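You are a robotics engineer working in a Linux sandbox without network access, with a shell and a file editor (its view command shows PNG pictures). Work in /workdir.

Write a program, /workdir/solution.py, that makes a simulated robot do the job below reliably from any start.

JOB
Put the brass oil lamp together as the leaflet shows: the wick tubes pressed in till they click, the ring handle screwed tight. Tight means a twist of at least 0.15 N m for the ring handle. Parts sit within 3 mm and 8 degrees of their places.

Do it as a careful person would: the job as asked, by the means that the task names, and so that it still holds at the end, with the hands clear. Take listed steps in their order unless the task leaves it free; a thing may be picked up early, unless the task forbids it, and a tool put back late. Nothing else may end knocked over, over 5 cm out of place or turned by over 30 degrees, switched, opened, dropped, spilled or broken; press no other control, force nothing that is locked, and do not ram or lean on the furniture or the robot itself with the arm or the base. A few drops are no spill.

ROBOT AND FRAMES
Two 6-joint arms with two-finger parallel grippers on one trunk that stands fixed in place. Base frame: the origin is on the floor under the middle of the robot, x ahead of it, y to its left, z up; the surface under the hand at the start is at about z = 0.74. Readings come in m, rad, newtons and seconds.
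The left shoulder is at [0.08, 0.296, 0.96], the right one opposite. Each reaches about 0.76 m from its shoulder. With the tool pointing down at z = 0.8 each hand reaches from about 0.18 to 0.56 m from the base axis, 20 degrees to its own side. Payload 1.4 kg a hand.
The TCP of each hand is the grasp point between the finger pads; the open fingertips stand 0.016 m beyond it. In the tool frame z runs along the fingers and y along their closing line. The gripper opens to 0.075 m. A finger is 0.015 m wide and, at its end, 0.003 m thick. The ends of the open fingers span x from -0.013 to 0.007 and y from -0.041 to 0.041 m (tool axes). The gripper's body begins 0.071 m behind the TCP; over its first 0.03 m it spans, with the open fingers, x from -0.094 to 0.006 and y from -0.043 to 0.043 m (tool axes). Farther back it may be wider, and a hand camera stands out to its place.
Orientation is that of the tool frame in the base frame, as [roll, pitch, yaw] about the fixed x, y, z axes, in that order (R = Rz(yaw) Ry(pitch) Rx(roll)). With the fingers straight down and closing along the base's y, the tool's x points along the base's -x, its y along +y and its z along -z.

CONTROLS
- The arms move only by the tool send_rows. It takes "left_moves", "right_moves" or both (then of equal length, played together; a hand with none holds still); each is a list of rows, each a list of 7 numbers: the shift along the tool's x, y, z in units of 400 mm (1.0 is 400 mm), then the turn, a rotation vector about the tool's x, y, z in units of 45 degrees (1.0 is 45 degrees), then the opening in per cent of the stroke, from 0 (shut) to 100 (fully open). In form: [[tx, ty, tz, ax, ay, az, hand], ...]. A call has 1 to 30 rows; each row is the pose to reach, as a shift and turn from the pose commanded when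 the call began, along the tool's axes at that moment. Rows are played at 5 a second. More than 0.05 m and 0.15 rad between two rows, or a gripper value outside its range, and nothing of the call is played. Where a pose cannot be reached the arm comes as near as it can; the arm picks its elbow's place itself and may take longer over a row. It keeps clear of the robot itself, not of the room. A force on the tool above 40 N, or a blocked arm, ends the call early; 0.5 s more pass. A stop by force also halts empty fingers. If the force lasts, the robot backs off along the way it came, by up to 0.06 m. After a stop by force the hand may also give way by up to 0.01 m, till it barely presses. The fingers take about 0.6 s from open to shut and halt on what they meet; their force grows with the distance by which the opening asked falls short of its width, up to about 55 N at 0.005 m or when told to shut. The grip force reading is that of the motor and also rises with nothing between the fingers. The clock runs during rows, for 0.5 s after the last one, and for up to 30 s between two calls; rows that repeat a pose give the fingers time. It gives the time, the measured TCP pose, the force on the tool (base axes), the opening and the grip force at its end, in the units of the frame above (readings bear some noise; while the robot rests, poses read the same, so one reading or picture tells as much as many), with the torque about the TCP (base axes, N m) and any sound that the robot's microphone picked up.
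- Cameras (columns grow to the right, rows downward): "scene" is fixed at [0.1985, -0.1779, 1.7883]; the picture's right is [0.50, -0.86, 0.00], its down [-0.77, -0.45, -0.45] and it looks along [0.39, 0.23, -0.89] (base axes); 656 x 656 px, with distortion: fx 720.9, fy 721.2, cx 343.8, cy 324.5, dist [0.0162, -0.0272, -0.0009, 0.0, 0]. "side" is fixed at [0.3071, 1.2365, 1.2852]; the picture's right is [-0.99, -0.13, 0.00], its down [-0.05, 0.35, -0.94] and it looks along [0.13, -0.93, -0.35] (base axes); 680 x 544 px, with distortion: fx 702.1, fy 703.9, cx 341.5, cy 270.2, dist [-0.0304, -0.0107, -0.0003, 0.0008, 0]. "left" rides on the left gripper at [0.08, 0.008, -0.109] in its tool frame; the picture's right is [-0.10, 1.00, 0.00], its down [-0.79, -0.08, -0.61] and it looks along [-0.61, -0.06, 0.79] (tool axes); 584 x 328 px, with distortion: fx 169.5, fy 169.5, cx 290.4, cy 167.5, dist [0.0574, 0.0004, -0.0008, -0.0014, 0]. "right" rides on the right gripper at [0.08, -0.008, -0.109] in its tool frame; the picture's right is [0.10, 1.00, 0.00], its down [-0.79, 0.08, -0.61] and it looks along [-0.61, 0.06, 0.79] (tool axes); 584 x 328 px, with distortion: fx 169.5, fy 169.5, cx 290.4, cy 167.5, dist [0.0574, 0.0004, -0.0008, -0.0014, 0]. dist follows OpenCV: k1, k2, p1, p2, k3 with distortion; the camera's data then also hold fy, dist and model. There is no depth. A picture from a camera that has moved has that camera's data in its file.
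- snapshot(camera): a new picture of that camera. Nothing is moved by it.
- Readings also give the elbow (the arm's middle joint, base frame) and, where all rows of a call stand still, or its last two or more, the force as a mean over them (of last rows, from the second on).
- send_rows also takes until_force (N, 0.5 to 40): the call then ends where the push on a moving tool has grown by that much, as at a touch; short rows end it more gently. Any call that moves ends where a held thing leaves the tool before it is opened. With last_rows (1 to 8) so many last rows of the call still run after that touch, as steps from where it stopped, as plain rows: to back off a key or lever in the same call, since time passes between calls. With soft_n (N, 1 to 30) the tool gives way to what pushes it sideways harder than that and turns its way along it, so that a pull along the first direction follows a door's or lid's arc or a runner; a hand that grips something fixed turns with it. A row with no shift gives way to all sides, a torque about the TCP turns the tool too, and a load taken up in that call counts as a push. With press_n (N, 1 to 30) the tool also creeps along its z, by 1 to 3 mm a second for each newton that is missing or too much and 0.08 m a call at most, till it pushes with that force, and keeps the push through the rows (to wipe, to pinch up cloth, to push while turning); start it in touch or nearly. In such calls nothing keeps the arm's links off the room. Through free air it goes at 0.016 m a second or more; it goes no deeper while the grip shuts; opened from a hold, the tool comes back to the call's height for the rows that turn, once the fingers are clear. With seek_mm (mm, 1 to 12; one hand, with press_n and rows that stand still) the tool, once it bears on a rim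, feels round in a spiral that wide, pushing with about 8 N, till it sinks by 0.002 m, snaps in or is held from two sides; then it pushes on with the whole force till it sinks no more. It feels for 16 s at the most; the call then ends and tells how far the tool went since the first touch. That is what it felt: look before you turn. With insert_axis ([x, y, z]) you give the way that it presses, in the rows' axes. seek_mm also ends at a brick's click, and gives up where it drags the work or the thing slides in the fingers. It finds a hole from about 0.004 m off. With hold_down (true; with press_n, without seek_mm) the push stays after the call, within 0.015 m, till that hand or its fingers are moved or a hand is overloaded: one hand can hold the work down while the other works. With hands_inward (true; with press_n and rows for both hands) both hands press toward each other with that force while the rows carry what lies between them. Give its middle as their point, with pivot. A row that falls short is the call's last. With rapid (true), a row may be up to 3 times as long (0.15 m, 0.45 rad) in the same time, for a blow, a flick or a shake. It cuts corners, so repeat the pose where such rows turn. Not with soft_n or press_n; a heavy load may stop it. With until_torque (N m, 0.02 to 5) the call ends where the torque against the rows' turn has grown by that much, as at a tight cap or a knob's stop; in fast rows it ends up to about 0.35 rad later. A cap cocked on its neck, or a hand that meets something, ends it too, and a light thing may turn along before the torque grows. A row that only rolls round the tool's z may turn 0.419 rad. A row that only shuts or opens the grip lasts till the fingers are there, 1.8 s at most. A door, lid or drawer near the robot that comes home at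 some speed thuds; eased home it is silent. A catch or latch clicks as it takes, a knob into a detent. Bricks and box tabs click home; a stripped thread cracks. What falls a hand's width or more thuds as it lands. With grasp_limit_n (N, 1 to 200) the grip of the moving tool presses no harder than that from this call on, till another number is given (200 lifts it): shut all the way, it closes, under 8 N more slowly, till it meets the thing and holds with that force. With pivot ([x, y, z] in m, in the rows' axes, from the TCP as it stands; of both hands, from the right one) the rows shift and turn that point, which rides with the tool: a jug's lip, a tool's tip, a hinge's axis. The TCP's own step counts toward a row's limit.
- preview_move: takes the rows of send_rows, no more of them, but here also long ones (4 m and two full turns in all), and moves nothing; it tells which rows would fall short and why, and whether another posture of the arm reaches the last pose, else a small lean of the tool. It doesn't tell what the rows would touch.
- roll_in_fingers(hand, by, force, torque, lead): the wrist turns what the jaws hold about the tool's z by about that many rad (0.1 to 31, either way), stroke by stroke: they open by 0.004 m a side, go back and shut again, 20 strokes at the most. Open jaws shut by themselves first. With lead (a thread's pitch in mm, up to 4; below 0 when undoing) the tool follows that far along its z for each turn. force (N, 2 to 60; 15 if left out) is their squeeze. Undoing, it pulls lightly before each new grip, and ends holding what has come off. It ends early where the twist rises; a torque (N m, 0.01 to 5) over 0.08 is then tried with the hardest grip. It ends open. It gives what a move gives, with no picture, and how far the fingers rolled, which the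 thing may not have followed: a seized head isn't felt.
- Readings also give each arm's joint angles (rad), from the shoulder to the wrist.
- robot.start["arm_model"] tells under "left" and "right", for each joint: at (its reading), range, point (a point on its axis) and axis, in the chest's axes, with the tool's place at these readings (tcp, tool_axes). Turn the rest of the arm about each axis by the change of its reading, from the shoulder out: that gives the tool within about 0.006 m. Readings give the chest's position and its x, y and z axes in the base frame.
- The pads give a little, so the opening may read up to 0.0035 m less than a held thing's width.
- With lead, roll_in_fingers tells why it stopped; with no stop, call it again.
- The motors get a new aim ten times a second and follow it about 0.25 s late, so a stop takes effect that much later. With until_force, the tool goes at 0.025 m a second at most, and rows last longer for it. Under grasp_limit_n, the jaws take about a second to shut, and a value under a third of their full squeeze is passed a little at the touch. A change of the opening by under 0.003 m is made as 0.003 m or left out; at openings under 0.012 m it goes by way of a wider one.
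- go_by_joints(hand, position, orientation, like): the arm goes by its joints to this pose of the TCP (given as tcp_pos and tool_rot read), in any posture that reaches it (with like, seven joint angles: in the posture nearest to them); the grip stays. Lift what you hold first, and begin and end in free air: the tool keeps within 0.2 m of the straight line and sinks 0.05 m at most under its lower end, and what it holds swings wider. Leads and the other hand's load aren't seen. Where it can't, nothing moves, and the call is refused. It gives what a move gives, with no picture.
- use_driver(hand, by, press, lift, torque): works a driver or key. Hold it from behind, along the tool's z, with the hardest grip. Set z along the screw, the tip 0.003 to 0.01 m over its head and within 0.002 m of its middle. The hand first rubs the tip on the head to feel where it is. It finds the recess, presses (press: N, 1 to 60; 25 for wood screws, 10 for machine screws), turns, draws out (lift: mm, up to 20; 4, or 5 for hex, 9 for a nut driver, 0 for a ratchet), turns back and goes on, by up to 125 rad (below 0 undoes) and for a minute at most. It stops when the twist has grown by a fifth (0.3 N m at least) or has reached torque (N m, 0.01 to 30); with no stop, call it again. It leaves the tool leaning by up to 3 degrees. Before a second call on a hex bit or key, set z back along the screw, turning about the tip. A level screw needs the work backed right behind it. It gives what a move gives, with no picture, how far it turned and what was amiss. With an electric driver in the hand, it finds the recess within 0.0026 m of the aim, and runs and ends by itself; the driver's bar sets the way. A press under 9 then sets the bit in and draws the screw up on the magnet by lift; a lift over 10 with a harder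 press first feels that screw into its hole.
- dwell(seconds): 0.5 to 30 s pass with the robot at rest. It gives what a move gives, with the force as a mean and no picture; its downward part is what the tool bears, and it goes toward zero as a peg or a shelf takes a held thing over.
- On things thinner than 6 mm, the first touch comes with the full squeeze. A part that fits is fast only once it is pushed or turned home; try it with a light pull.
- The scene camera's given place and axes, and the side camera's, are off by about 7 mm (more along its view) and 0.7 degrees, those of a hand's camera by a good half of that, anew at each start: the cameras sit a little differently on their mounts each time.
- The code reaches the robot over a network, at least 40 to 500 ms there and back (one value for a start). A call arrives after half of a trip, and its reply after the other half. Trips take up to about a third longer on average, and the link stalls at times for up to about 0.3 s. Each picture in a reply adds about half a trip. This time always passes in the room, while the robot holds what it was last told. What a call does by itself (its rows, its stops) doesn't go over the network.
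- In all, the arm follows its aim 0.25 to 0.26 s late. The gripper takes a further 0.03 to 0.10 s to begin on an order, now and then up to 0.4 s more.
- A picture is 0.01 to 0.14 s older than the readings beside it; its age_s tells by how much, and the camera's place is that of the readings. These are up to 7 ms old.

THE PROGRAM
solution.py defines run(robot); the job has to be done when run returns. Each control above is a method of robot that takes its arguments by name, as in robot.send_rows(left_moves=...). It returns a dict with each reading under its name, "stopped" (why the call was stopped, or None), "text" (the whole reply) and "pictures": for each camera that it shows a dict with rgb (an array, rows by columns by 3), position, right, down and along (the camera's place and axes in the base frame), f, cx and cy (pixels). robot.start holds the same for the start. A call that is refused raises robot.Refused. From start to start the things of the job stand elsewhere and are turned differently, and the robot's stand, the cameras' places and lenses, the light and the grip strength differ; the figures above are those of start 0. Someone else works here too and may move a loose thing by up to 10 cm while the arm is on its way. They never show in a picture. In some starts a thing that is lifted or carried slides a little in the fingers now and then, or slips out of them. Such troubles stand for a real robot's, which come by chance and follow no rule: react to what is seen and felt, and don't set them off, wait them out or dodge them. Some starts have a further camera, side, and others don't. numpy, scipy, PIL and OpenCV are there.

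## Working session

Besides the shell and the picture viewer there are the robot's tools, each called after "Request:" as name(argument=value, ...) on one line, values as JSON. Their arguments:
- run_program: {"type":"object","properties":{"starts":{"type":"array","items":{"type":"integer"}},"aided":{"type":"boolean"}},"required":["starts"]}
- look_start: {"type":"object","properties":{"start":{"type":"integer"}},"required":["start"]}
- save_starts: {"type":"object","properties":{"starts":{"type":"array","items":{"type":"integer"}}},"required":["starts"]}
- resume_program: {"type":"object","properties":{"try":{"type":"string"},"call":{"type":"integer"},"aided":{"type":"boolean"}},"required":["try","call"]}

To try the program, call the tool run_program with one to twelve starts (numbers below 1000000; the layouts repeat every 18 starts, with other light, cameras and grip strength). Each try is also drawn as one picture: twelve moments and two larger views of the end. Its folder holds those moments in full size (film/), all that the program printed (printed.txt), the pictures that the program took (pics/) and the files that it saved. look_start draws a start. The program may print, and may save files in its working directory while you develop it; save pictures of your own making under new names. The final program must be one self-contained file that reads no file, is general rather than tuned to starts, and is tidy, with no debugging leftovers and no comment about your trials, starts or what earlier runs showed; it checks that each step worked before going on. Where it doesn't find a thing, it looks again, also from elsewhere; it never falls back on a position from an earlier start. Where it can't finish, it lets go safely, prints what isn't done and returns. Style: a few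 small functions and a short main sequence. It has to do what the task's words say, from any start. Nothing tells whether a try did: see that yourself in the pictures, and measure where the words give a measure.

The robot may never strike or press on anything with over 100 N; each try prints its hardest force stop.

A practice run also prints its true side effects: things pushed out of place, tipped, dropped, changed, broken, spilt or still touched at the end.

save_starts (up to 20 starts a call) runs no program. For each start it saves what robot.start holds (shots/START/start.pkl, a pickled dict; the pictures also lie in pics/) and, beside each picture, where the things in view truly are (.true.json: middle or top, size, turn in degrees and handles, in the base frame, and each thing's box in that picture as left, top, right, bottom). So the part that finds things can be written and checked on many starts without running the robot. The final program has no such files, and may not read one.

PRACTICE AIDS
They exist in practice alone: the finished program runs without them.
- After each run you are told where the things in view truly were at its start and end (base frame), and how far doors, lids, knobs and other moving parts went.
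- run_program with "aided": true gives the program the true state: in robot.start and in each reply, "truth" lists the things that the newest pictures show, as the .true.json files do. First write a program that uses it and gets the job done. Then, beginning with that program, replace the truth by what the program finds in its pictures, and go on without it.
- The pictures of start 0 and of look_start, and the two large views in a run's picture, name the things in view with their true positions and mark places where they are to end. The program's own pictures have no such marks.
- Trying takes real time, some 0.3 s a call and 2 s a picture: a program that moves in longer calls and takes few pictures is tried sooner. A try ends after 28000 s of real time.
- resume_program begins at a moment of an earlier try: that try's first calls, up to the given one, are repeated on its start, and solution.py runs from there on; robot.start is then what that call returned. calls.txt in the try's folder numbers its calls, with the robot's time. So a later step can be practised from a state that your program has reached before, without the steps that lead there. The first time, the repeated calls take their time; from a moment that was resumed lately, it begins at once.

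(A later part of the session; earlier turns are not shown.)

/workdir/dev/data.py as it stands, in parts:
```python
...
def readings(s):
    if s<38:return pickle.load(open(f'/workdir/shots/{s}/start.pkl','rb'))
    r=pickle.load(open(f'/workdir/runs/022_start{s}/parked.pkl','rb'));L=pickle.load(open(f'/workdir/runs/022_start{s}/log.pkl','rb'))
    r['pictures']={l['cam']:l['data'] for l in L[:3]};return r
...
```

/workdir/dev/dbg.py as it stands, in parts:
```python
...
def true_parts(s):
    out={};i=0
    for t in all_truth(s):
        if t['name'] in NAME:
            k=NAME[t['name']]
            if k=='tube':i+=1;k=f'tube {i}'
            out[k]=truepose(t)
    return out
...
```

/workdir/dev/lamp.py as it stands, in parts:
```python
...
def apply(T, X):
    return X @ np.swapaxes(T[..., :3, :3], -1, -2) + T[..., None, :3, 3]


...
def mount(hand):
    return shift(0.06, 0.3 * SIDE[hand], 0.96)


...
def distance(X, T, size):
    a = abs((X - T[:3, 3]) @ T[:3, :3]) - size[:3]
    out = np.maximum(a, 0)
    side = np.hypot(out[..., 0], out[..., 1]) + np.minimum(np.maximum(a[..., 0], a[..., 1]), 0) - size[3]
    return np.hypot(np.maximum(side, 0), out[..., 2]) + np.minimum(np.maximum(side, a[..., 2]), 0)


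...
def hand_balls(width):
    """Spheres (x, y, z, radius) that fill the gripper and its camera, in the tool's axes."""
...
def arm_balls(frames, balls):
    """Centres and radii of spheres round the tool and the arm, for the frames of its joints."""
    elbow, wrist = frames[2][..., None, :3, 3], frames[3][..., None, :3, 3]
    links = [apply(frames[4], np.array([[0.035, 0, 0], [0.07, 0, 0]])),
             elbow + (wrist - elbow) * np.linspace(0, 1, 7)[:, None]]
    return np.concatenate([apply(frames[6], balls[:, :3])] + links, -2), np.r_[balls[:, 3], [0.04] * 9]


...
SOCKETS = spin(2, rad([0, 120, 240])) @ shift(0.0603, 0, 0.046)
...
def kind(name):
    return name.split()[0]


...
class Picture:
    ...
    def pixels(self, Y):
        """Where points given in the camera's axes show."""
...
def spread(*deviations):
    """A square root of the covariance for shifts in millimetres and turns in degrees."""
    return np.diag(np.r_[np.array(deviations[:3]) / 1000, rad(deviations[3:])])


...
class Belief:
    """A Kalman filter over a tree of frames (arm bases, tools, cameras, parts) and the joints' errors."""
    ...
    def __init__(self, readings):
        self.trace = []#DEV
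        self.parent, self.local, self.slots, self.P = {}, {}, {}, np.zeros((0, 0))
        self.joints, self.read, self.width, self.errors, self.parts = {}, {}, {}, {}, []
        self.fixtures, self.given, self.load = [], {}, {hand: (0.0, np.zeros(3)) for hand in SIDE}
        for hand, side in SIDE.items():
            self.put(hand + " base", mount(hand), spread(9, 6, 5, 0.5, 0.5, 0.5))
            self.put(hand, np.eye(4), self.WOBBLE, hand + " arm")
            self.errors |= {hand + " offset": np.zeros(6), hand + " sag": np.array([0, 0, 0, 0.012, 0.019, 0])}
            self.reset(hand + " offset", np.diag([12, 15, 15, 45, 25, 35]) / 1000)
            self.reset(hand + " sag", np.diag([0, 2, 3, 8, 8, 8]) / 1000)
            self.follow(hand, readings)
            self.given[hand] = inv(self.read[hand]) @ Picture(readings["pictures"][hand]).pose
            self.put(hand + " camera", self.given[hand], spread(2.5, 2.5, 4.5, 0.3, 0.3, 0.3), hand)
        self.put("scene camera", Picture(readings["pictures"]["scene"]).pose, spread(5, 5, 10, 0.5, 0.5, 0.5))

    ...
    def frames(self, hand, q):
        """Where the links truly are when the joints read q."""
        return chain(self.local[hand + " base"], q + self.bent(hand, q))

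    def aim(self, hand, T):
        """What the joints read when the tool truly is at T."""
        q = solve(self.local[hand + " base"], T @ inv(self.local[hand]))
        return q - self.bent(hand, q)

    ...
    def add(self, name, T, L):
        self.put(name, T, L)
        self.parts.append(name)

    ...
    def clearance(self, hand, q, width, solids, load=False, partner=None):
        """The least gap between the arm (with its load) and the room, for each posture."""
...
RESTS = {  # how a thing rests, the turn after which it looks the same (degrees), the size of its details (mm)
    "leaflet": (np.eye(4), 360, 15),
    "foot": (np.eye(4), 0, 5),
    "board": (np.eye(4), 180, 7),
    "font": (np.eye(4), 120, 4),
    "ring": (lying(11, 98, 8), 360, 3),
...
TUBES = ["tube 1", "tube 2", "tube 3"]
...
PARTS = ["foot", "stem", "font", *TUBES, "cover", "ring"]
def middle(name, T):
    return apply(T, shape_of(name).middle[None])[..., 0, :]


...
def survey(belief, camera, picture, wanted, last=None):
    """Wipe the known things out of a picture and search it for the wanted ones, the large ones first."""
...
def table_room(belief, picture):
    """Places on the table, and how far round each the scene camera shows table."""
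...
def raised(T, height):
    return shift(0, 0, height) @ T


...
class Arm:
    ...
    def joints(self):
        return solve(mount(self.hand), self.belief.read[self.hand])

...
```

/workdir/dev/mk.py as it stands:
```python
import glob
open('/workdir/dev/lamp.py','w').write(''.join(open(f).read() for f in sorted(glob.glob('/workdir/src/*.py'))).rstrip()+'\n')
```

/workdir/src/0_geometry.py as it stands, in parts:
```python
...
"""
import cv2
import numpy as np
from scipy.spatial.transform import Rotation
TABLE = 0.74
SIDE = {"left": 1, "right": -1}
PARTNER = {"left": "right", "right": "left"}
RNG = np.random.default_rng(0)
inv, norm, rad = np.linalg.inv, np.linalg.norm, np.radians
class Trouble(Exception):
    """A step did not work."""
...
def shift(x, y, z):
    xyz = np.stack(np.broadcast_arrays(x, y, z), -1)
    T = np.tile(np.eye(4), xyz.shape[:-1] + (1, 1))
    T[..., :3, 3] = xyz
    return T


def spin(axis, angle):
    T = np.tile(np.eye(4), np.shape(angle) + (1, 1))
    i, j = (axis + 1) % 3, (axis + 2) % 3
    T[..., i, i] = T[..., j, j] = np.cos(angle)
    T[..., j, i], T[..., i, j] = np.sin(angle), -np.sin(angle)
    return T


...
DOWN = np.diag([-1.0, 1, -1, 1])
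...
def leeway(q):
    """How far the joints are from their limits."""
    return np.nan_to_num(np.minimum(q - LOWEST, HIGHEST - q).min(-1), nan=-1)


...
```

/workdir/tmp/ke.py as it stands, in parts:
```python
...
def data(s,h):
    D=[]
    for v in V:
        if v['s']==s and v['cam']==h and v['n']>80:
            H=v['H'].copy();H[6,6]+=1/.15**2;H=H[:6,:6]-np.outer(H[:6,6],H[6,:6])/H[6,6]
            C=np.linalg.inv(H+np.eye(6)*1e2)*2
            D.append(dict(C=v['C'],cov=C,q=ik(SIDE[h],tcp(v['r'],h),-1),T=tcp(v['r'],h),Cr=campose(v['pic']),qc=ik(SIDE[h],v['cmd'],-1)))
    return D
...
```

View /workdir/tmp/a.png

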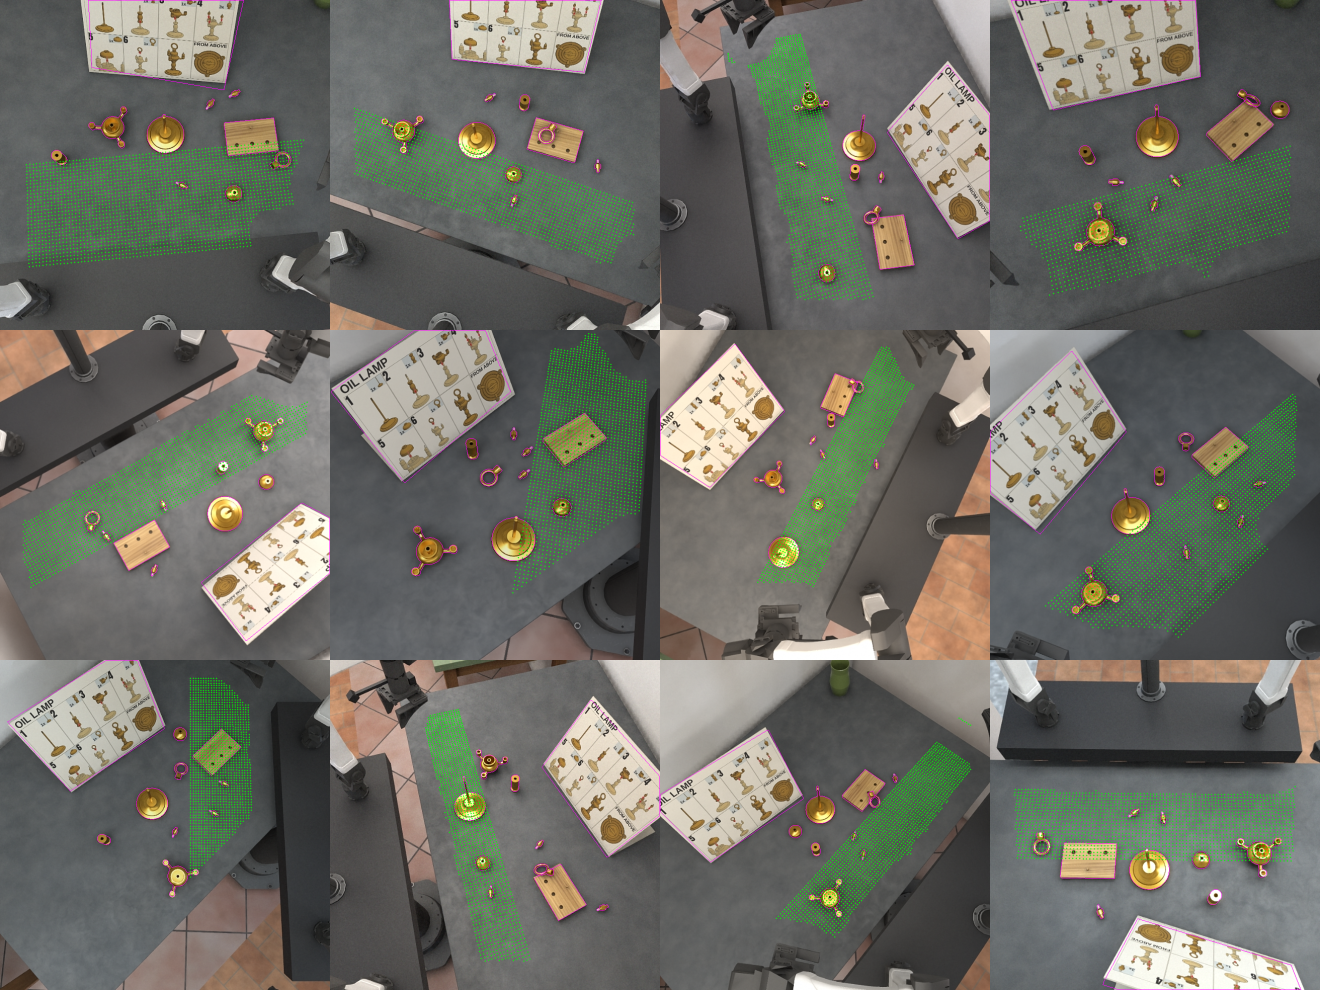

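```bash
cd /workdir; cat > src/6_plan.py <<'E'
# ---------------------------------------------------------------- choosing holds, places and views

Hold = namedtuple("Hold", "height width opening release leans liked depths mass centre")  # mm, degrees, kg
ASLANT = [*range(-130, -39, 10), *range(40, 131, 10)]
HOLDS = {
    "foot": Hold(178, 7.5, 45, 45, range(-80, 81, 10), 0, [0], 1.2, 20),
    "stem": Hold(64, 28.5, 52, 52, range(-70, 51, 10), 25, [4], 0.25, 35),
    "font": Hold(51, 45.5, 68, 68, range(-60, 41, 10), 0, [7, 10], 0.4, 28),
    "cover": Hold(8, 48.5, 72, 72, range(-60, 41, 10), 0, [10, 12], 0.15, 10),
    "tube": Hold(20, 16.5, 34, 34, ASLANT, 50, [9, 11], 0.02, 16),
    "ring": Hold(10, 21.3, 38, 75, ASLANT, 60, [7, 10], 0.1, 25),
}
TURNS = spin(2, rad(np.arange(0, 360, 10)))
HOVER = 0.05


def ease(belief, hand, poses, rise, width, solids):
    """How good each pose is to come down on from `rise` above; minus infinity where it can't be done."""
    q = belief.aim(hand, raised(poses[:, None], np.array([0, rise / 3, rise])))
    room, score = leeway(q).min(1), np.full(len(poses), -np.inf)
    fit = room > 0.05
    if fit.any():
        free = belief.clearance(hand, q[fit], width, solids, partner=[]).min(1)
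        score[fit] = np.where(free > 0, -0.05 / room[fit] - 0.002 / np.clip(free + 0.002, 0.002, 0.02), -np.inf)
    return score


def best_turn(belief, hand, frames, hold, rise, width, solids):
    """The score and pose of the best tool pose that has this hold on any of the frames, turned about its axis."""
    poses = (frames.reshape(-1, 1, 4, 4) @ TURNS @ hold).reshape(-1, 4, 4)
    score = ease(belief, hand, poses, rise, width, solids)
    return score.max(), poses[score.argmax()]


def plan(belief, name, targets, rise, hands=SIDE):
    """The hand and tool pose to take a part with, and the tool pose that then has it at one of the targets.
    The last is None if no hold serves for both."""
    way, options, solids, others = HOLDS[kind(name)], [], belief.solids(), belief.solids([name])
    for hand, lean, depth in product(hands, way.leans, way.depths):
        hold = shift(0, 0, way.height / 1000) @ spin(1, rad(lean)) @ DOWN @ shift(0.002, 0, -depth / 1000)
        take, T = best_turn(belief, hand, belief[name], hold, HOVER, way.opening / 1000, solids)
        if take > -np.inf:
            put, U = best_turn(belief, hand, targets, hold, rise, way.release / 1000, others)
            liking = -abs(lean - way.liked) / 150
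            options.append((take + put + liking, hand, T, U) if put > -np.inf else (take - 5, hand, T, None))
    if not options:
        raise Trouble(f"no hand can take the {name}")
    return max(options, key=lambda option: option[0])[1:]


def viewpoint(belief, hand, point, across, partner):
    """A posture from which this hand's camera sees a point closely and at right angles to `across`,
    clear of the other arm in each of the postures `partner`."""
    count, other = 6000, PARTNER[hand]
    bearing, height, roll, sideways, upward, far = RNG.uniform(
        [0, 0, -np.pi, -0.75, -0.3, 0.12], [2 * np.pi, 0.8, np.pi, 0.75, 0.55, 0.3], (count, 6)).T
    eye = shift(*point) @ spin(2, bearing) @ spin(1, np.pi / 2 + height) @ shift(0, 0, -far)
    q = belief.aim(hand, eye @ spin(2, roll) @ spin(0, -upward) @ spin(1, sideways) @ inv(belief.local[hand + " camera"]))
    score = (1 - (eye[:, :3, 2] @ across) ** 2) * np.cos(height) / (far + 0.1) - 0.15 * norm(q - belief.joints[hand], axis=1)
    usable = np.flatnonzero((leeway(q) > 0.1) & ((upward > 0.3) | (abs(sideways) > 0.55)))
    centres, radii = arm_balls(belief.frames(other, partner[0]), hand_balls(belief.width[other])[72:])
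    for k in usable[np.argsort(-score[usable])]:
        sight = np.linspace(point, eye[k, :3, 3], 20)[2:]
        if ((norm(sight[:, None] - centres, axis=-1) - radii).min() > 0.008 and
                belief.clearance(hand, q[k], belief.width[hand], belief.solids(), partner=partner) > 0.025):
            return q[k]
    return None
E
python - <<'E'
p='/workdir/src/0_geometry.py';s=open(p).read()
s=s.replace('import cv2\n','from collections import namedtuple\nfrom itertools import product\n\nimport cv2\n',1)
open(p,'w').write(s)
E
python dev/mk.py; cat > tmp/p2.py <<'E'
import sys,time;sys.path.insert(0,'dev')
from data import *
B=Belief(readings(38));name=sys.argv[1];spot=shift(float(sys.argv[2]),float(sys.argv[3]),TABLE)
I=spread(1,1,1,1,1,1)
B.add('foot',spot,I);B.add('stem',spot@shift(0,0,.035),I);B.add('font',spot@shift(0,0,.105)@spin(2,rad(float(sys.argv[4]))),I);B.add(name,spot,I)
if name=='ring':
    B.add('cover',spot@shift(0,0,.161),I)
    for k in range(3):B.add(TUBES[k],B['font']@SOCKETS[k]@shift(0,0,-.011),I)
tg=[spot@shift(0,0,.191)] if name=='ring' else list(B['font']@SOCKETS@shift(0,0,-.01))
for x,y in((.28,.2),(.28,.35),(.36,.25),(.45,.15),(.45,.3),(.55,0)):
    out=[]
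    for a in range(0,360,30):
        bear=np.arctan2(y-.3,x-.06)
        B.local[name]=shift(x,y,TABLE)@spin(2,bear+rad(a+90))@RESTS[kind(name)][0]   # a=0: axis points away from left mount
        t=time.time();s=''
        for T in tg:
            try:h,_,U=plan(B,name,T,.03);s+=h[0] if U is not None else '.'
            except Trouble:s+='x'
        out.append(s)
    print(x,y,' '.join(out),round(time.time()-t,2),flush=True)
E
export OMP_NUM_THREADS=1 OPENBLAS_NUM_THREADS=1; (python tmp/p2.py ring .33 0 0;python tmp/p2.py ring .28 -.1 0)  > tmp/o1.txt & python tmp/p2.py "tube 1" .33 0 0;  wait; cat tmp/o1.txt
```

```text
0.28 0.2 lll lll lll lll lll lll ll. rrr lll rrr lll rrr 1.09
0.28 0.35 lll lll lll lll lll ... ... lll lll lll lll lll 0.98
0.36 0.25 lll lll lll lll lll lll lll lll lll llr lll lll 1.02
0.45 0.15 lll lll lll lll lll lll lll lll lll lll rrr lll 0.79
0.45 0.3 lll lll lll lll lll lll lll lll lll lll lll lll 0.6
0.55 0 ... xxx ... ... lll lll lll xxx rrr rrr rrr ... 0.67
0.28 0.2 l l l l l l r r l r l r 0.35
0.28 0.35 l l l l l . . l l l l l 0.29
0.36 0.25 l l l l l l l l l r r l 0.33
0.45 0.15 l l l l l l l l l l r l 0.32
0.45 0.3 l l l l l l l l l l l l 0.25
0.55 0 . x . . l l l x r r r . 0.28
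0.28 0.2 l l l l l l r r l r r r 0.37
0.28 0.35 l l l l l . . l l l l l 0.35
0.36 0.25 l l l l l l l l l r r l 0.34
0.45 0.15 l l l l l l l l l r r l 0.3
0.45 0.3 l l l l l l l l l l l l 0.23
0.55 0 . . . . l l l l r r r . 0.26
```

```bash
cd /workdir; cat > tmp/p3.py <<'E'
import sys,time;sys.path.insert(0,'dev')
from data import *
for s in map(int,sys.argv[1:]):
    r=readings(s+36 if 2<=s<14 else s);B=Belief(r);p=Picture(r['pictures']['scene']);survey(B,'scene',p,['leaflet','board'])
    for k,T in true_parts(s).items():B.add(k,T,spread(1,1,1,1,1,1))
    out=[]
    for n in PARTS:
        way=HOLDS[kind(n)];best=(-9,);cnt=0
        for hand,lean,depth in product(SIDE,way.leans,way.depths):
            hold = shift(0, 0, way.height / 1000) @ spin(1, rad(lean)) @ DOWN @ shift(0.002, 0, -depth / 1000)
            take,T=best_turn(B,hand,B[n],hold,HOVER,way.opening/1000,B.solids())
            if take>-9:cnt+=1;best=max(best,(take,hand[0],lean))
        rr=min(norm((B[n][:3,3]-mount(h)[:3,3])[:2]) for h in SIDE)
        out.append('%s r%.2f '%(n[:2],rr)+('%d %.2f%s%d'%(cnt,*best) if cnt else 'NONE!!!'))
    print(s,' | '.join(out),flush=True)
    B.parts=[n for n in B.parts]
E
export OMP_NUM_THREADS=1 OPENBLAS_NUM_THREADS=1; python tmp/p3.py `seq 0 8` > tmp/o1.txt & python tmp/p3.py `seq 9 17` > tmp/o2.txt;  wait; cat tmp/o1.txt tmp/o2.txt
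```

```text
0 fo r0.29 21 -0.15r-70 | st r0.51 11 -0.20l-40 | fo r0.49 22 -0.31l-30 | tu r0.43 20 -0.47r90 | tu r0.47 8 -0.50l90 | tu r0.63 NONE!!! | co r0.54 12 -0.57l30 | ri r0.57 9 -0.46r80
1 fo r0.45 26 -0.14r-60 | st r0.54 10 -0.20l-50 | fo r0.33 28 -0.29l40 | tu r0.36 15 -0.45r90 | tu r0.55 9 -0.74l120 | tu r0.56 2 -0.74l-120 | co r0.37 13 -0.45r0 | ri r0.44 15 -0.52r70
2 fo r0.49 25 -0.14l-60 | st r0.39 14 -0.21l-30 | fo r0.51 32 -0.31l-40 | tu r0.33 30 -0.45r-90 | tu r0.53 6 -0.63r70 | tu r0.55 11 -0.54r-60 | co r0.24 17 -0.45r0 | ri r0.31 14 -0.43r-110
3 fo r0.46 22 -0.14r-60 | st r0.64 6 -0.21l-60 | fo r0.37 24 -0.30l40 | tu r0.38 20 -0.45r90 | tu r0.44 7 -0.53r-100 | tu r0.57 2 -0.75l-120 | co r0.44 26 -0.47r0 | ri r0.57 4 -0.57r70
4 fo r0.50 18 -0.14l-50 | st r0.51 22 -0.20l-40 | fo r0.35 24 -0.29l40 | tu r0.35 36 -0.45l90 | tu r0.42 29 -0.47r-90 | tu r0.59 2 -0.86r60 | co r0.28 15 -0.44r0 | ri r0.51 7 -0.54r70
5 fo r0.55 14 -0.14l-60 | st r0.49 12 -0.20l-40 | fo r0.30 28 -0.29l40 | tu r0.36 15 -0.46l-90 | tu r0.44 16 -0.53l-100 | tu r0.42 20 -0.48l-90 | co r0.49 13 -0.50r0 | ri r0.58 2 -0.86r60
6 fo r0.51 16 -0.14l-50 | st r0.37 15 -0.21l-20 | fo r0.34 22 -0.29l40 | tu r0.40 11 -0.46r90 | tu r0.46 15 -0.54l-100 | tu r0.56 2 -1.10r-130 | co r0.47 13 -0.49l0 | ri r0.33 17 -0.44r90
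7 fo r0.50 26 -0.14r-50 | st r0.57 7 -0.20r-50 | fo r0.64 8 -0.34l-60 | tu r0.45 9 -0.48r90 | tu r0.43 11 -0.47r90 | tu r0.46 18 -0.48r-90 | co r0.36 26 -0.45r0 | ri r0.50 6 -0.47r-110
8 fo r0.33 19 -0.16l-30 | st r0.41 15 -0.21r-30 | fo r0.53 26 -0.31l-40 | tu r0.25 14 -0.48r-60 | tu r0.43 24 -0.47r-90 | tu r0.47 8 -0.53r-90 | co r0.36 26 -0.45l0 | ri r0.42 14 -0.43r80
9 fo r0.48 25 -0.14r-60 | st r0.51 18 -0.20r-40 | fo r0.32 26 -0.29l40 | tu r0.26 29 -0.46r90 | tu r0.34 37 -0.45l-90 | tu r0.26 18 -0.45r90 | co r0.32 26 -0.44r0 | ri r0.49 9 -0.47r-110
10 fo r0.55 14 -0.14r-60 | st r0.73 NONE!!! | fo r0.46 28 -0.31l-30 | tu r0.28 16 -0.44r-90 | tu r0.37 30 -0.45r-90 | tu r0.51 8 -0.62r-110 | co r0.43 13 -0.46r0 | ri r0.44 13 -0.46r80
11 fo r0.35 21 -0.15r-70 | st r0.52 11 -0.20l-40 | fo r0.45 22 -0.31l-20 | tu r0.37 17 -0.46r-90 | tu r0.62 2 -0.80r60 | tu r0.67 1 -0.94r50 | co r0.44 26 -0.47r0 | ri r0.56 8 -0.59l70
12 fo r0.60 9 -0.14l-70 | st r0.46 15 -0.20l-30 | fo r0.30 28 -0.29l40 | tu r0.40 31 -0.46l90 | tu r0.45 25 -0.53l-90 | tu r0.40 10 -0.47r-90 | co r0.57 7 -0.67l30 | ri r0.47 11 -0.49r100
13 fo r0.52 26 -0.14l-50 | st r0.52 12 -0.20l-40 | fo r0.38 24 -0.30l40 | tu r0.36 33 -0.46r90 | tu r0.38 23 -0.45l90 | tu r0.59 3 -0.70r60 | co r0.42 15 -0.46l0 | ri r0.32 10 -0.43r-110
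14 fo r0.57 12 -0.14r-60 | st r0.42 14 -0.21r-30 | fo r0.49 33 -0.31l-30 | tu r0.30 11 -0.44r90 | tu r0.42 8 -0.55r100 | tu r0.50 9 -0.56r80 | co r0.44 24 -0.47r0 | ri r0.29 14 -0.54r100
15 fo r0.47 20 -0.15l-50 | st r0.56 15 -0.20r-50 | fo r0.40 22 -0.30l-20 | tu r0.35 29 -0.45l90 | tu r0.36 22 -0.45l-90 | tu r0.58 2 -0.79r60 | co r0.45 11 -0.47l0 | ri r0.29 27 -0.46r-110
16 fo r0.64 4 -0.15r-70 | st r0.48 22 -0.20l-50 | fo r0.56 18 -0.32l-40 | tu r0.42 9 -0.55r80 | tu r0.42 9 -0.46r90 | tu r0.45 7 -0.53r-100 | co r0.47 13 -0.49r0 | ri r0.46 8 -0.44r-110
17 fo r0.58 15 -0.14r-60 | st r0.38 22 -0.20l-50 | fo r0.41 28 -0.30l40 | tu r0.46 30 -0.49r90 | tu r0.40 15 -0.47r90 | tu r0.51 16 -0.55r-70 | co r0.30 13 -0.44r0 | ri r0.51 6 -0.48r-120
```

```bash
cd /workdir; cat > tmp/p4.py <<'E'
import sys,time;sys.path.insert(0,'dev')
from data import *
s=10;r=readings(s+36);B=Belief(r);p=Picture(r['pictures']['scene']);survey(B,'scene',p,['leaflet','board'])
for k,T in true_parts(s).items():B.add(k,T,spread(1,1,1,1,1,1))
print(B['stem'][:3,3],B['leaflet'][:3,3],B['foot'][:3,3])
for hand in SIDE:
  for h,d in((64,4),(66,9),(66,12)):
    for lean in (-75,-70,-65,-60,-55,-50):
        hold = shift(0, 0, h / 1000) @ spin(1, rad(lean)) @ DOWN @ shift(0.002, 0, -d / 1000)
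        poses=B['stem']@TURNS@hold;q=B.aim(hand,raised(poses[:,None],np.array([0,.017,.05])));room=leeway(q).min(1);k=room.argmax()
        if room[k]>-.5:print(hand,h,d,lean,room[k].round(3),q[k,0],B.clearance(hand,q[k],.052,B.solids(),partner=[]))
E
python tmp/p4.py
```

```text
[0.737 0.023 0.74 ] [ 0.72 -0.28  0.74] [ 0.581 -0.109  0.74 ]
left 64 4 -75 0.49 [-0.3803  1.3605  0.8898 -0.4321 -0.0374 -0.01  ] [-0.0162  0.0008  0.0338]
left 64 4 -70 0.381 [-0.3808  1.3728  0.7815 -0.2483 -0.0359 -0.013 ] [-0.004   0.0108  0.0343]
left 64 4 -65 0.173 [-0.3814  1.4261  0.5956 -0.0279 -0.0341 -0.0159] [0.0085 0.0108 0.0337]
left 66 9 -75 0.55 [-0.3799  1.3257  0.9496 -0.4571 -0.0377 -0.0101] [-0.0129  0.0041  0.0371]
left 66 9 -70 0.449 [-0.3805  1.3331  0.8487 -0.2759 -0.0362 -0.0131] [-0.0003  0.0112  0.0375]
left 66 9 -65 0.26 [-0.3811  1.3741  0.6858 -0.0662 -0.0344 -0.016 ] [0.0105 0.0111 0.0374]
left 66 12 -75 0.582 [-0.3797  1.3089  0.982  -0.4727 -0.0379 -0.0101] [-0.0121  0.0049  0.0379]
left 66 12 -70 0.485 [-0.3803  1.3137  0.8848 -0.2927 -0.0364 -0.0132] [0.0008 0.0115 0.0385]
left 66 12 -65 0.306 [-0.3809  1.3494  0.7316 -0.0872 -0.0345 -0.0161] [0.0105 0.0115 0.0386]
right 64 4 -75 0.205 [ 0.4429  1.4958  0.6046 -0.2823  0.0105  0.0028] [-0.0162 -0.0012  0.0188]
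right 64 4 -70 -0.095 [ 0.4431  1.6029  0.3054 -0.0026  0.0101  0.0037] [-0.0063  0.005   0.0258]
right 66 9 -75 0.302 [ 0.4429  1.4429  0.7017 -0.3265  0.0106  0.0028] [-0.0129 -0.0021  0.0204]
right 66 9 -70 0.124 [ 0.443   1.4894  0.5241 -0.1078  0.0102  0.0037] [-0.0072  0.0064  0.0283]
right 66 12 -75 0.349 [ 0.4428  1.4186  0.7494 -0.35    0.0106  0.0028] [-0.0121 -0.003   0.0186]
right 66 12 -70 0.194 [ 0.443   1.4535  0.5942 -0.1419  0.0102  0.0037] [-0.0079  0.0065  0.0266]
```

```bash
cd /workdir; python - <<'E'
p='/workdir/src/6_plan.py';s=open(p).read()
s=s.replace("ASLANT = [*range(-130, -39, 10), *range(40, 131, 10)]","ASLANT = [sign * (90 + tilt) for sign in (1, -1) for tilt in (-45, *range(-40, 41, 10), 45)]")
s=s.replace('''"stem": Hold(64, 28.5, 52, 52, range(-70, 51, 10), 25, [4]''','''"stem": Hold(65, 28.5, 52, 52, range(-70, 51, 5), 25, [5]''')
s=s.replace("range(-60, 41, 10), 0, [7, 10]","range(-65, 41, 5), 0, [9]").replace("range(-60, 41, 10), 0, [10, 12]","range(-60, 41, 5), 0, [10, 12]")
a=s.index("def plan(");b=s.index("def viewpoint")
s=s[:a]+'''def plan(belief, name, targets, rise, hands=SIDE):
    """The hand and tool pose to take a part with, and the tool pose that then has it at one of the targets;
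    the last is None if no hold serves for both. If need be, the fingers turn a lying part as they shut."""
    way, part, options, others = HOLDS[kind(name)], belief[name], [], belief.solids([name])
    centre = shift(*apply(part, np.array([[0, 0, way.height / 1000]]))[0])
    for skew in (0, 20, 40) if abs(part[2, 2]) < 0.7 else (0,):
        sources, opening = centre @ spin(2, rad([*{skew, -skew}])) @ inv(centre) @ part, way.opening / 1000 + skew / 2500
        for hand, lean, depth in product(hands, way.leans, way.depths):
            hold = shift(0, 0, way.height / 1000) @ spin(1, rad(lean)) @ DOWN @ shift(0.002, 0, -depth / 1000)
            take, T = best_turn(belief, hand, sources, hold, HOVER, opening, belief.solids())
            if take > -np.inf:
                put, U = best_turn(belief, hand, targets, hold, rise, way.release / 1000, others)
                score = take - skew / 100 + max(put - abs(lean - way.liked) / 150, -2)
                options.append((score, take, Grasp(hand, opening, T, U if put > -2 else None)))
        if any(take > -0.75 for _, take, _ in options):
            break
    if not options:
        raise Trouble(f"no hand can take the {name}")
    return max(options, key=lambda option: option[0])[2]


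def free_places(belief, radius, but):
    """Places on the table with that much room round them."""
    places, room = belief.table
    for T, size in belief.solids(but):
        room = np.minimum(room, distance(places, T, size * [1, 1, 3, 1]))
    return places[(room > radius) & (places[:, 0] > 0.265)]


def reach_needed(places):
    return np.min([norm(places[:, :2] - mount(hand)[:2, 3], axis=1) for hand in SIDE], 0)


def choose_spot(belief):
    """Where to build the lamp: between the arms, near enough to screw from above, with few parts in the way."""
    places = free_places(belief, 0.08, PARTS)
    cost = 10 * np.maximum(reach_needed(places) - 0.39, 0) + 25 * places[:, 1] ** 2 + 3 * abs(places[:, 0] - 0.33)
    for name in PARTS[1:]:
        cost += np.clip((0.03 - crowding(belief, name, places)) / 0.03, 0, 1) * 0.3 + (crowding(belief, name, places) < 0)
    cost[reach_needed(places) > 0.425] = np.inf
    if not np.isfinite(cost).any():
        raise Trouble("no room for the lamp")
    return shift(*places[cost.argmin()])


def crowding(belief, name, places):
    """How much farther a part lies from each place than the hands need with the lamp standing there."""
    room = {"stem": 0.1, "font": 0.145}.get(name, 0.12)
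    return norm((places - middle(name, belief[name]))[..., :2], axis=-1) - room


'''+s[b:]
s=s.replace('''ASLANT =''','''Grasp = namedtuple("Grasp", "hand opening take put")
ASLANT =''')
s=s.replace("return score.max(), poses[score.argmax()]","return (score.max(), poses[score.argmax()]) if len(poses) else (-np.inf, None)")
open(p,'w').write(s)
E
python dev/mk.py; cat > tmp/p3.py <<'E'
import sys,time;sys.path.insert(0,'dev')
from data import *
for s in map(int,sys.argv[1:]):
    t0=time.time()
    r=readings(s+36 if 2<=s<14 else s+18 if s<2 else s);B=Belief(r);p=Picture(r['pictures']['scene']);survey(B,'scene',p,['leaflet','board']);I=spread(1,1,1,1,1,1)
    for k,T in true_parts(s).items():B.add(k,T,I)
    B.table=table_room(B,p);spot=choose_spot(B);inway=[n for n in PARTS[1:] if crowding(B,n,spot[:3,3])<0]
    out=[];k=0
    for n in inway:B.local[n]=shift(2,0,0)@B.local[n]
    for n in PARTS:
        z=dict(foot=0,stem=.035,font=.105,cover=.161,ring=.191).get(n)
        tg=spot@shift(0,0,z) if z is not None else (B['font']@SOCKETS@shift(0,0,-.01))[k]
        k+=z is None;rise=.04 if z is None or n=='foot' else .22-z
        if n in inway:out.append(n[:2]+' MOVE')
        else:
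          try:
            g=plan(B,n,tg,rise);out.append('%s %s%d %s'%(n[:2],g.hand[0],g.opening*1000,'FETCH' if g.put is None else '%d'%np.degrees(np.arccos(-g.put[2,2]))))
          except Trouble:out.append(n+' NONE!!!')
        B.local[n]=tg
    print(s,spot[:2,3],' | '.join(out),'%ds'%(time.time()-t0),flush=True)
E
export OMP_NUM_THREADS=1 OPENBLAS_NUM_THREADS=1; python tmp/p3.py `seq 0 8` > tmp/o1.txt & python tmp/p3.py `seq 9 17` > tmp/o2.txt;  wait; cat tmp/o1.txt tmp/o2.txt
```

```text
0 [ 0.33 -0.02] fo l45 19 | st l52 29 | fo l68 25 | tu r34 59 | tu l34 59 | tu r34 FETCH | co l72 19 | ri r38 70 4s
1 [0.33 0.02] fo l45 29 | st l52 40 | fo l68 19 | tu r34 59 | tu r34 50 | tu l34 FETCH | co r72 14 | ring NONE!!! 5s
2 [0.33 0.06] fo r45 29 | st l52 29 | fo l68 25 | tu l34 59 | tu r34 59 | tu r34 59 | co r72 14 | ri r38 90 4s
3 [0.33 0.09] fo l45 29 | st r52 65 | fo l68 19 | tu l34 59 | tu r34 90 | tu l34 FETCH | co l72 4 | ri r38 70 4s
4 [ 0.27 -0.1 ] fo l45 29 | st r52 35 | fo l68 25 | tu l34 70 | tu r34 59 | tu r34 50 | co r72 0 | ri r38 59 5s
5 [ 0.31 -0.03] fo l45 40 | st l52 35 | fo l68 25 | tu l34 80 | tu l34 80 | tu l34 50 | co r72 10 | ri r38 59 4s
6 [0.28 0.  ] fo l45 29 | st l52 35 | fo l68 19 | tu r34 59 | tu r42 FETCH | tu r42 FETCH | co l72 10 | ri r38 70 4s
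7 [0.36 0.05] fo l45 29 | st r52 40 | fo l68 45 | tu r34 59 | tu r34 59 | tu r34 70 | co l72 14 | ri r38 FETCH 4s
8 [0.3 0. ] fo l45 19 | st r52 29 | fo l68 25 | tu r34 59 | tu r34 70 | tu l34 50 | co l72 10 | ri r38 59 4s
9 [0.41 0.12] fo l45 29 | st l52 35 | fo l68 19 | tu r34 59 | tu r34 59 | tu r34 59 | co l72 14 | ri r38 90 4s
10 [0.36 0.05] fo r45 40 | st l52 65 | fo l68 25 | tu r34 70 | tu r34 59 | tu l34 50 | co r72 19 | ri r38 70 3s
11 [0.33 0.13] fo l45 19 | st l52 29 | fo l68 19 | tu l34 59 | tu r34 50 | tu r34 50 | co l72 0 | ri l38 70 5s
12 [ 0.33 -0.08] fo l45 50 | st l52 45 | fo l68 29 | tu l34 59 | tu r34 59 | tu r34 80 | co l72 25 | ri r38 FETCH 3s
13 [0.31 0.19] fo l45 29 | st l52 29 | fo l68 14 | tu r34 59 | tu l34 59 | tu r34 59 | co l72 0 | ri r38 90 4s
14 [ 0.29 -0.11] fo r45 40 | st r52 29 | fo l68 29 | tu MOVE | tu r34 50 | tu r34 59 | co r72 0 | ri r38 59 3s
15 [ 0.45 -0.27] fo r45 50 | st r52 50 | fo l68 FETCH | tu l34 FETCH | tu r34 59 | tu r34 59 | co l72 FETCH | ri r38 70 4s
16 [0.44 0.11] fo r45 59 | st l52 40 | fo l68 29 | tu l34 59 | tu r34 59 | tu r34 90 | co r72 35 | ri r38 FETCH 3s
17 [ 0.29 -0.01] fo r45 40 | st r52 25 | fo l68 19 | tu l34 59 | tu l34 50 | tu r34 59 | co r72 4 | ri r38 FETCH 4s
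```

```bash
cd /workdir; cat > tmp/p5.py <<'E'
import sys,time;sys.path.insert(0,'dev')
from data import *
ims=[]
for s in range(18):
    r=readings(s+36 if 2<=s<14 else s+18 if s<2 else s);B=Belief(r);p=Picture(r['pictures']['scene']);survey(B,'scene',p,THINGS)
    if 'ring' not in B.parts: 
        r=readings(s+18);B=Belief(r);p=Picture(r['pictures']['scene']);survey(B,'scene',p,THINGS)
    if 'ring' not in B.parts:print(s,'none');continue
    c=middle('ring',B['ring']);x,y=np.mgrid[c[0]+.08:c[0]-.08:-.0007,c[1]+.08:c[1]-.08:-.0007]
    U=p.pixels(apply(inv(B['scene camera']),np.stack([x,y,0*x+.755],-1)))
    o=cv2.remap(p.data['rgb'],U.astype(np.float32),None,cv2.INTER_CUBIC)[:228,:228,::-1].copy()
    cv2.putText(o,str(s),(3,20),0,.7,(0,255,255),2);ims.append(o)
ims+=[0*ims[0]]*(-len(ims)%6)
cv2.imwrite('tmp/a.png',np.vstack([np.hstack(ims[i:i+6]) for i in range(0,len(ims),6)]))
E
python tmp/p5.py
```

```text
(no output)
```

View /workdir/tmp/a.png

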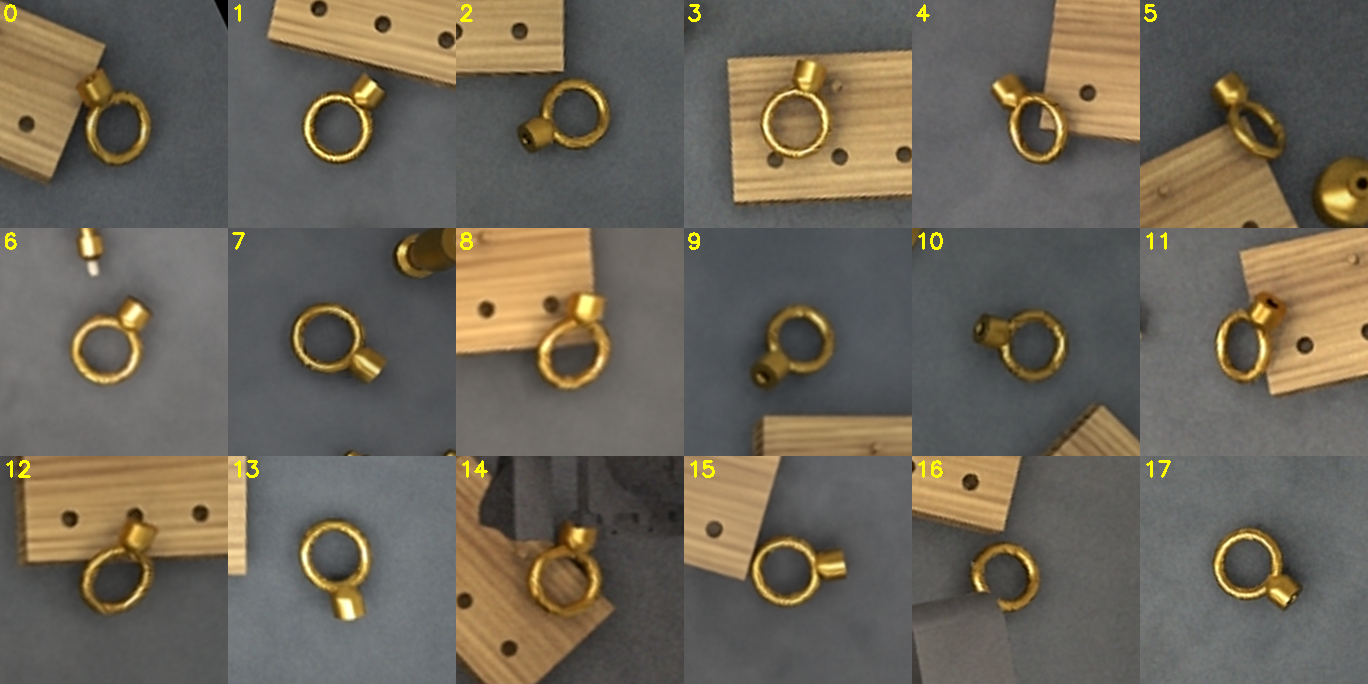

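```bash
cd /workdir; python - <<'E'
p='/workdir/src/6_plan.py';s=open(p).read()
a=s.index("Hold = ");b=s.index("def ease")
s=s[:a]+'''# Where on its axis a part is held and how thick it is there, the openings for taking and for letting go, the depths
# in the pads (all mm); the leans of the tool from the axis, the best lean, how far the fingers turn it (degrees).
Hold = namedtuple("Hold", "height width opening release depths leans liked skew", defaults=[0])
Grasp = namedtuple("Grasp", "hand hold take put")
ASLANT = [sign * (90 + tilt) for sign in (1, -1) for tilt in (-45, *range(-40, 41, 10), 45)]
HOLDS = {  # the later ones serve where the earlier ones don't
    "foot": [Hold(178, 7.5, 45, 45, [0], range(-80, 81, 10), 0)],
    "stem": [Hold(65, 28.5, 52, 52, [5], range(-70, 51, 5), 25)],
    "font": [Hold(51, 45.5, 68, 68, [9], range(-65, 41, 5), 0)],
    "cover": [Hold(8, 48.5, 72, 72, [10, 12], range(-60, 41, 5), 0)],
    "tube": [Hold(20, 16.5, opening, 34, [9, 11], ASLANT, 50, skew)
             for opening, skew in ((34, 0), (27, 0), (42, 20), (50, 40))],
    "ring": [Hold(10, 21.3, 38, 75, [7, 10], ASLANT, 60), Hold(12, 21.3, 31, 75, [7, 10], ASLANT, 60),
             Hold(10, 21.3, 44, 75, [7, 10], ASLANT, 60, 20), Hold(40.5, 49, 68, 75, [10, 12], ASLANT, 60)],
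}
WEIGHTS = {"foot": (1.2, 20), "stem": (0.25, 35), "font": (0.4, 28), "cover": (0.15, 10), "tube": (0.02, 16),
           "ring": (0.1, 25)}  # kg, and mm up the axis
TURNS = spin(2, rad(np.arange(0, 360, 10)))
HOVER = 0.05


'''+s[b:]
a=s.index("def plan(");b=s.index("def free_places")
s=s[:a]+'''def plan(belief, name, targets, rise, hands=SIDE):
    """The hand and tool pose to take a part with, and the tool pose that then has it at one of the targets;
    the last is None if no hold serves for both."""
    part, solids, others, options = belief[name], belief.solids(), belief.solids([name]), []
    for rank, hold in enumerate(HOLDS[kind(name)]):
        spot = shift(0, 0, hold.height / 1000)
        centre = shift(*(part @ spot)[:3, 3])
        sources = centre @ spin(2, rad([*{hold.skew, -hold.skew}])) @ inv(centre) @ part
        for hand, lean, depth in product(hands, hold.leans, hold.depths):
            tool = spot @ spin(1, rad(lean)) @ DOWN @ shift(0.002, 0, -depth / 1000)
            take, T = best_turn(belief, hand, sources, tool, HOVER, hold.opening / 1000, solids)
            if take > -np.inf:
                put, U = best_turn(belief, hand, targets, tool, rise, hold.release / 1000, others)
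                score = take - 0.15 * rank + max(put - abs(lean - hold.liked) / 150, -2)
                options.append((score, take, Grasp(hand, hold, T, U if put > -np.inf else None)))
        if any(take > -0.75 for _, take, _ in options):
            break
    if not options:
        raise Trouble(f"no hand can take the {name}")
    return max(options, key=lambda option: option[0])[2]


'''+s[b:]
a=s.index("def choose_spot");b=s.index("def viewpoint")
s=s[:a]+'''def elbow_room(belief, name, places):
    """How much farther a part lies from each place than the hands need with the lamp standing there."""
    return norm((places - middle(name, belief[name]))[..., :2], axis=-1) - (0.145 if name == "font" else 0.115)


def choose_spot(belief):
    """Where to build the lamp: between the arms, near enough to screw from above, with few parts in the way."""
    places = free_places(belief, 0.08, PARTS)
    places = places[reach_needed(places) < 0.425]
    if not len(places):
        raise Trouble("no room for the lamp")
    cost = 10 * np.maximum(reach_needed(places) - 0.39, 0) + 40 * places[:, 1] ** 2 + 3 * abs(places[:, 0] - 0.33)
    for name in PARTS[1:]:
        cost += np.interp(elbow_room(belief, name, places), [-0.001, 0, 0.03], [0.9, 0.3, 0])
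    return shift(*places[cost.argmin()])


'''+s[b:]
s=s.replace("return (score.max(), poses[score.argmax()]) if len(poses) else (-np.inf, None)","return score.max(), poses[score.argmax()]")
open(p,'w').write(s)
E
sed -i 's/crowding/elbow_room/; s/g.opening\*1000/g.hold.opening/' tmp/p3.py; python dev/mk.py
export OMP_NUM_THREADS=1 OPENBLAS_NUM_THREADS=1; python tmp/p3.py `seq 0 8` > tmp/o1.txt & python tmp/p3.py `seq 9 17` > tmp/o2.txt;  wait; cat tmp/o1.txt tmp/o2.txt
```

```text
0 [ 0.33 -0.02] fo l45 19 | st l52 29 | fo l68 25 | tu r34 59 | tu l34 59 | tu r34 FETCH | co l72 19 | ri r38 70 4s
1 [0.33 0.02] fo l45 29 | st l52 40 | fo l68 19 | tu r34 59 | tu r34 50 | tu l34 FETCH | co r72 14 | ri r68 70 4s
2 [0.33 0.05] fo r45 29 | st l52 29 | fo l68 25 | tu l34 70 | tu r34 59 | tu r34 59 | co r72 14 | ri r38 90 3s
3 [0.33 0.08] fo l45 29 | st r52 65 | fo l68 19 | tu l34 59 | tu r34 90 | tu l34 FETCH | co l72 4 | ri r38 59 3s
4 [ 0.27 -0.05] fo l45 29 | st r52 35 | fo l68 25 | tu l34 59 | tu r34 70 | tu r34 50 | co r72 0 | ri r38 59 5s
5 [ 0.31 -0.02] fo l45 40 | st l52 35 | fo l68 19 | tu l34 80 | tu l34 80 | tu l34 50 | co r72 10 | ri r38 59 4s
6 [ 0.29 -0.01] fo l45 29 | st l52 25 | fo l68 19 | tu r34 59 | tu r42 FETCH | tu r42 FETCH | co l72 10 | ri r38 70 4s
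7 [0.36 0.05] fo l45 29 | st r52 40 | fo l68 45 | tu r34 59 | tu r34 59 | tu r34 70 | co l72 14 | ri r38 FETCH 3s
8 [ 0.3  -0.01] fo l45 19 | st r52 29 | fo l68 25 | tu r34 59 | tu r34 70 | tu l34 50 | co l72 10 | ri r38 59 3s
9 [0.4  0.11] fo l45 29 | st l52 35 | fo l68 19 | tu r34 59 | tu r34 80 | tu r34 59 | co l72 14 | ri r38 90 4s
10 [0.35 0.04] fo r45 40 | st l52 65 | fo l68 25 | tu r34 70 | tu r34 59 | tu l34 50 | co r72 14 | ri r38 70 3s
11 [0.32 0.11] fo l45 19 | st l52 29 | fo l68 19 | tu l34 59 | tu r34 50 | tu r34 50 | co l72 0 | ri l38 70 5s
12 [ 0.33 -0.07] fo l45 50 | st l52 45 | fo l68 25 | tu l34 70 | tu r34 59 | tu r34 80 | co l72 25 | ri r38 FETCH 3s
13 [0.27 0.15] fo l45 29 | st l52 29 | fo l68 14 | tu r34 70 | tu l34 70 | tu r34 59 | co l72 0 | ri r38 90 3s
14 [ 0.29 -0.11] fo r45 40 | st r52 29 | fo l68 29 | tu MOVE | tu r34 50 | tu r34 59 | co r72 0 | ri r38 59 3s
15 [0.38 0.06] fo l45 29 | st r52 45 | fo l68 25 | tu MOVE | tu MOVE | tu r34 59 | co l72 14 | ri l38 59 3s
16 [0.44 0.11] fo r45 59 | st l52 40 | fo l68 29 | tu l34 59 | tu r34 59 | tu r34 90 | co r72 35 | ri r38 FETCH 2s
17 [ 0.3  -0.01] fo r45 40 | st r52 25 | fo l68 19 | tu l34 70 | tu l34 50 | tu r34 59 | co r72 4 | ri r38 FETCH 3s
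```

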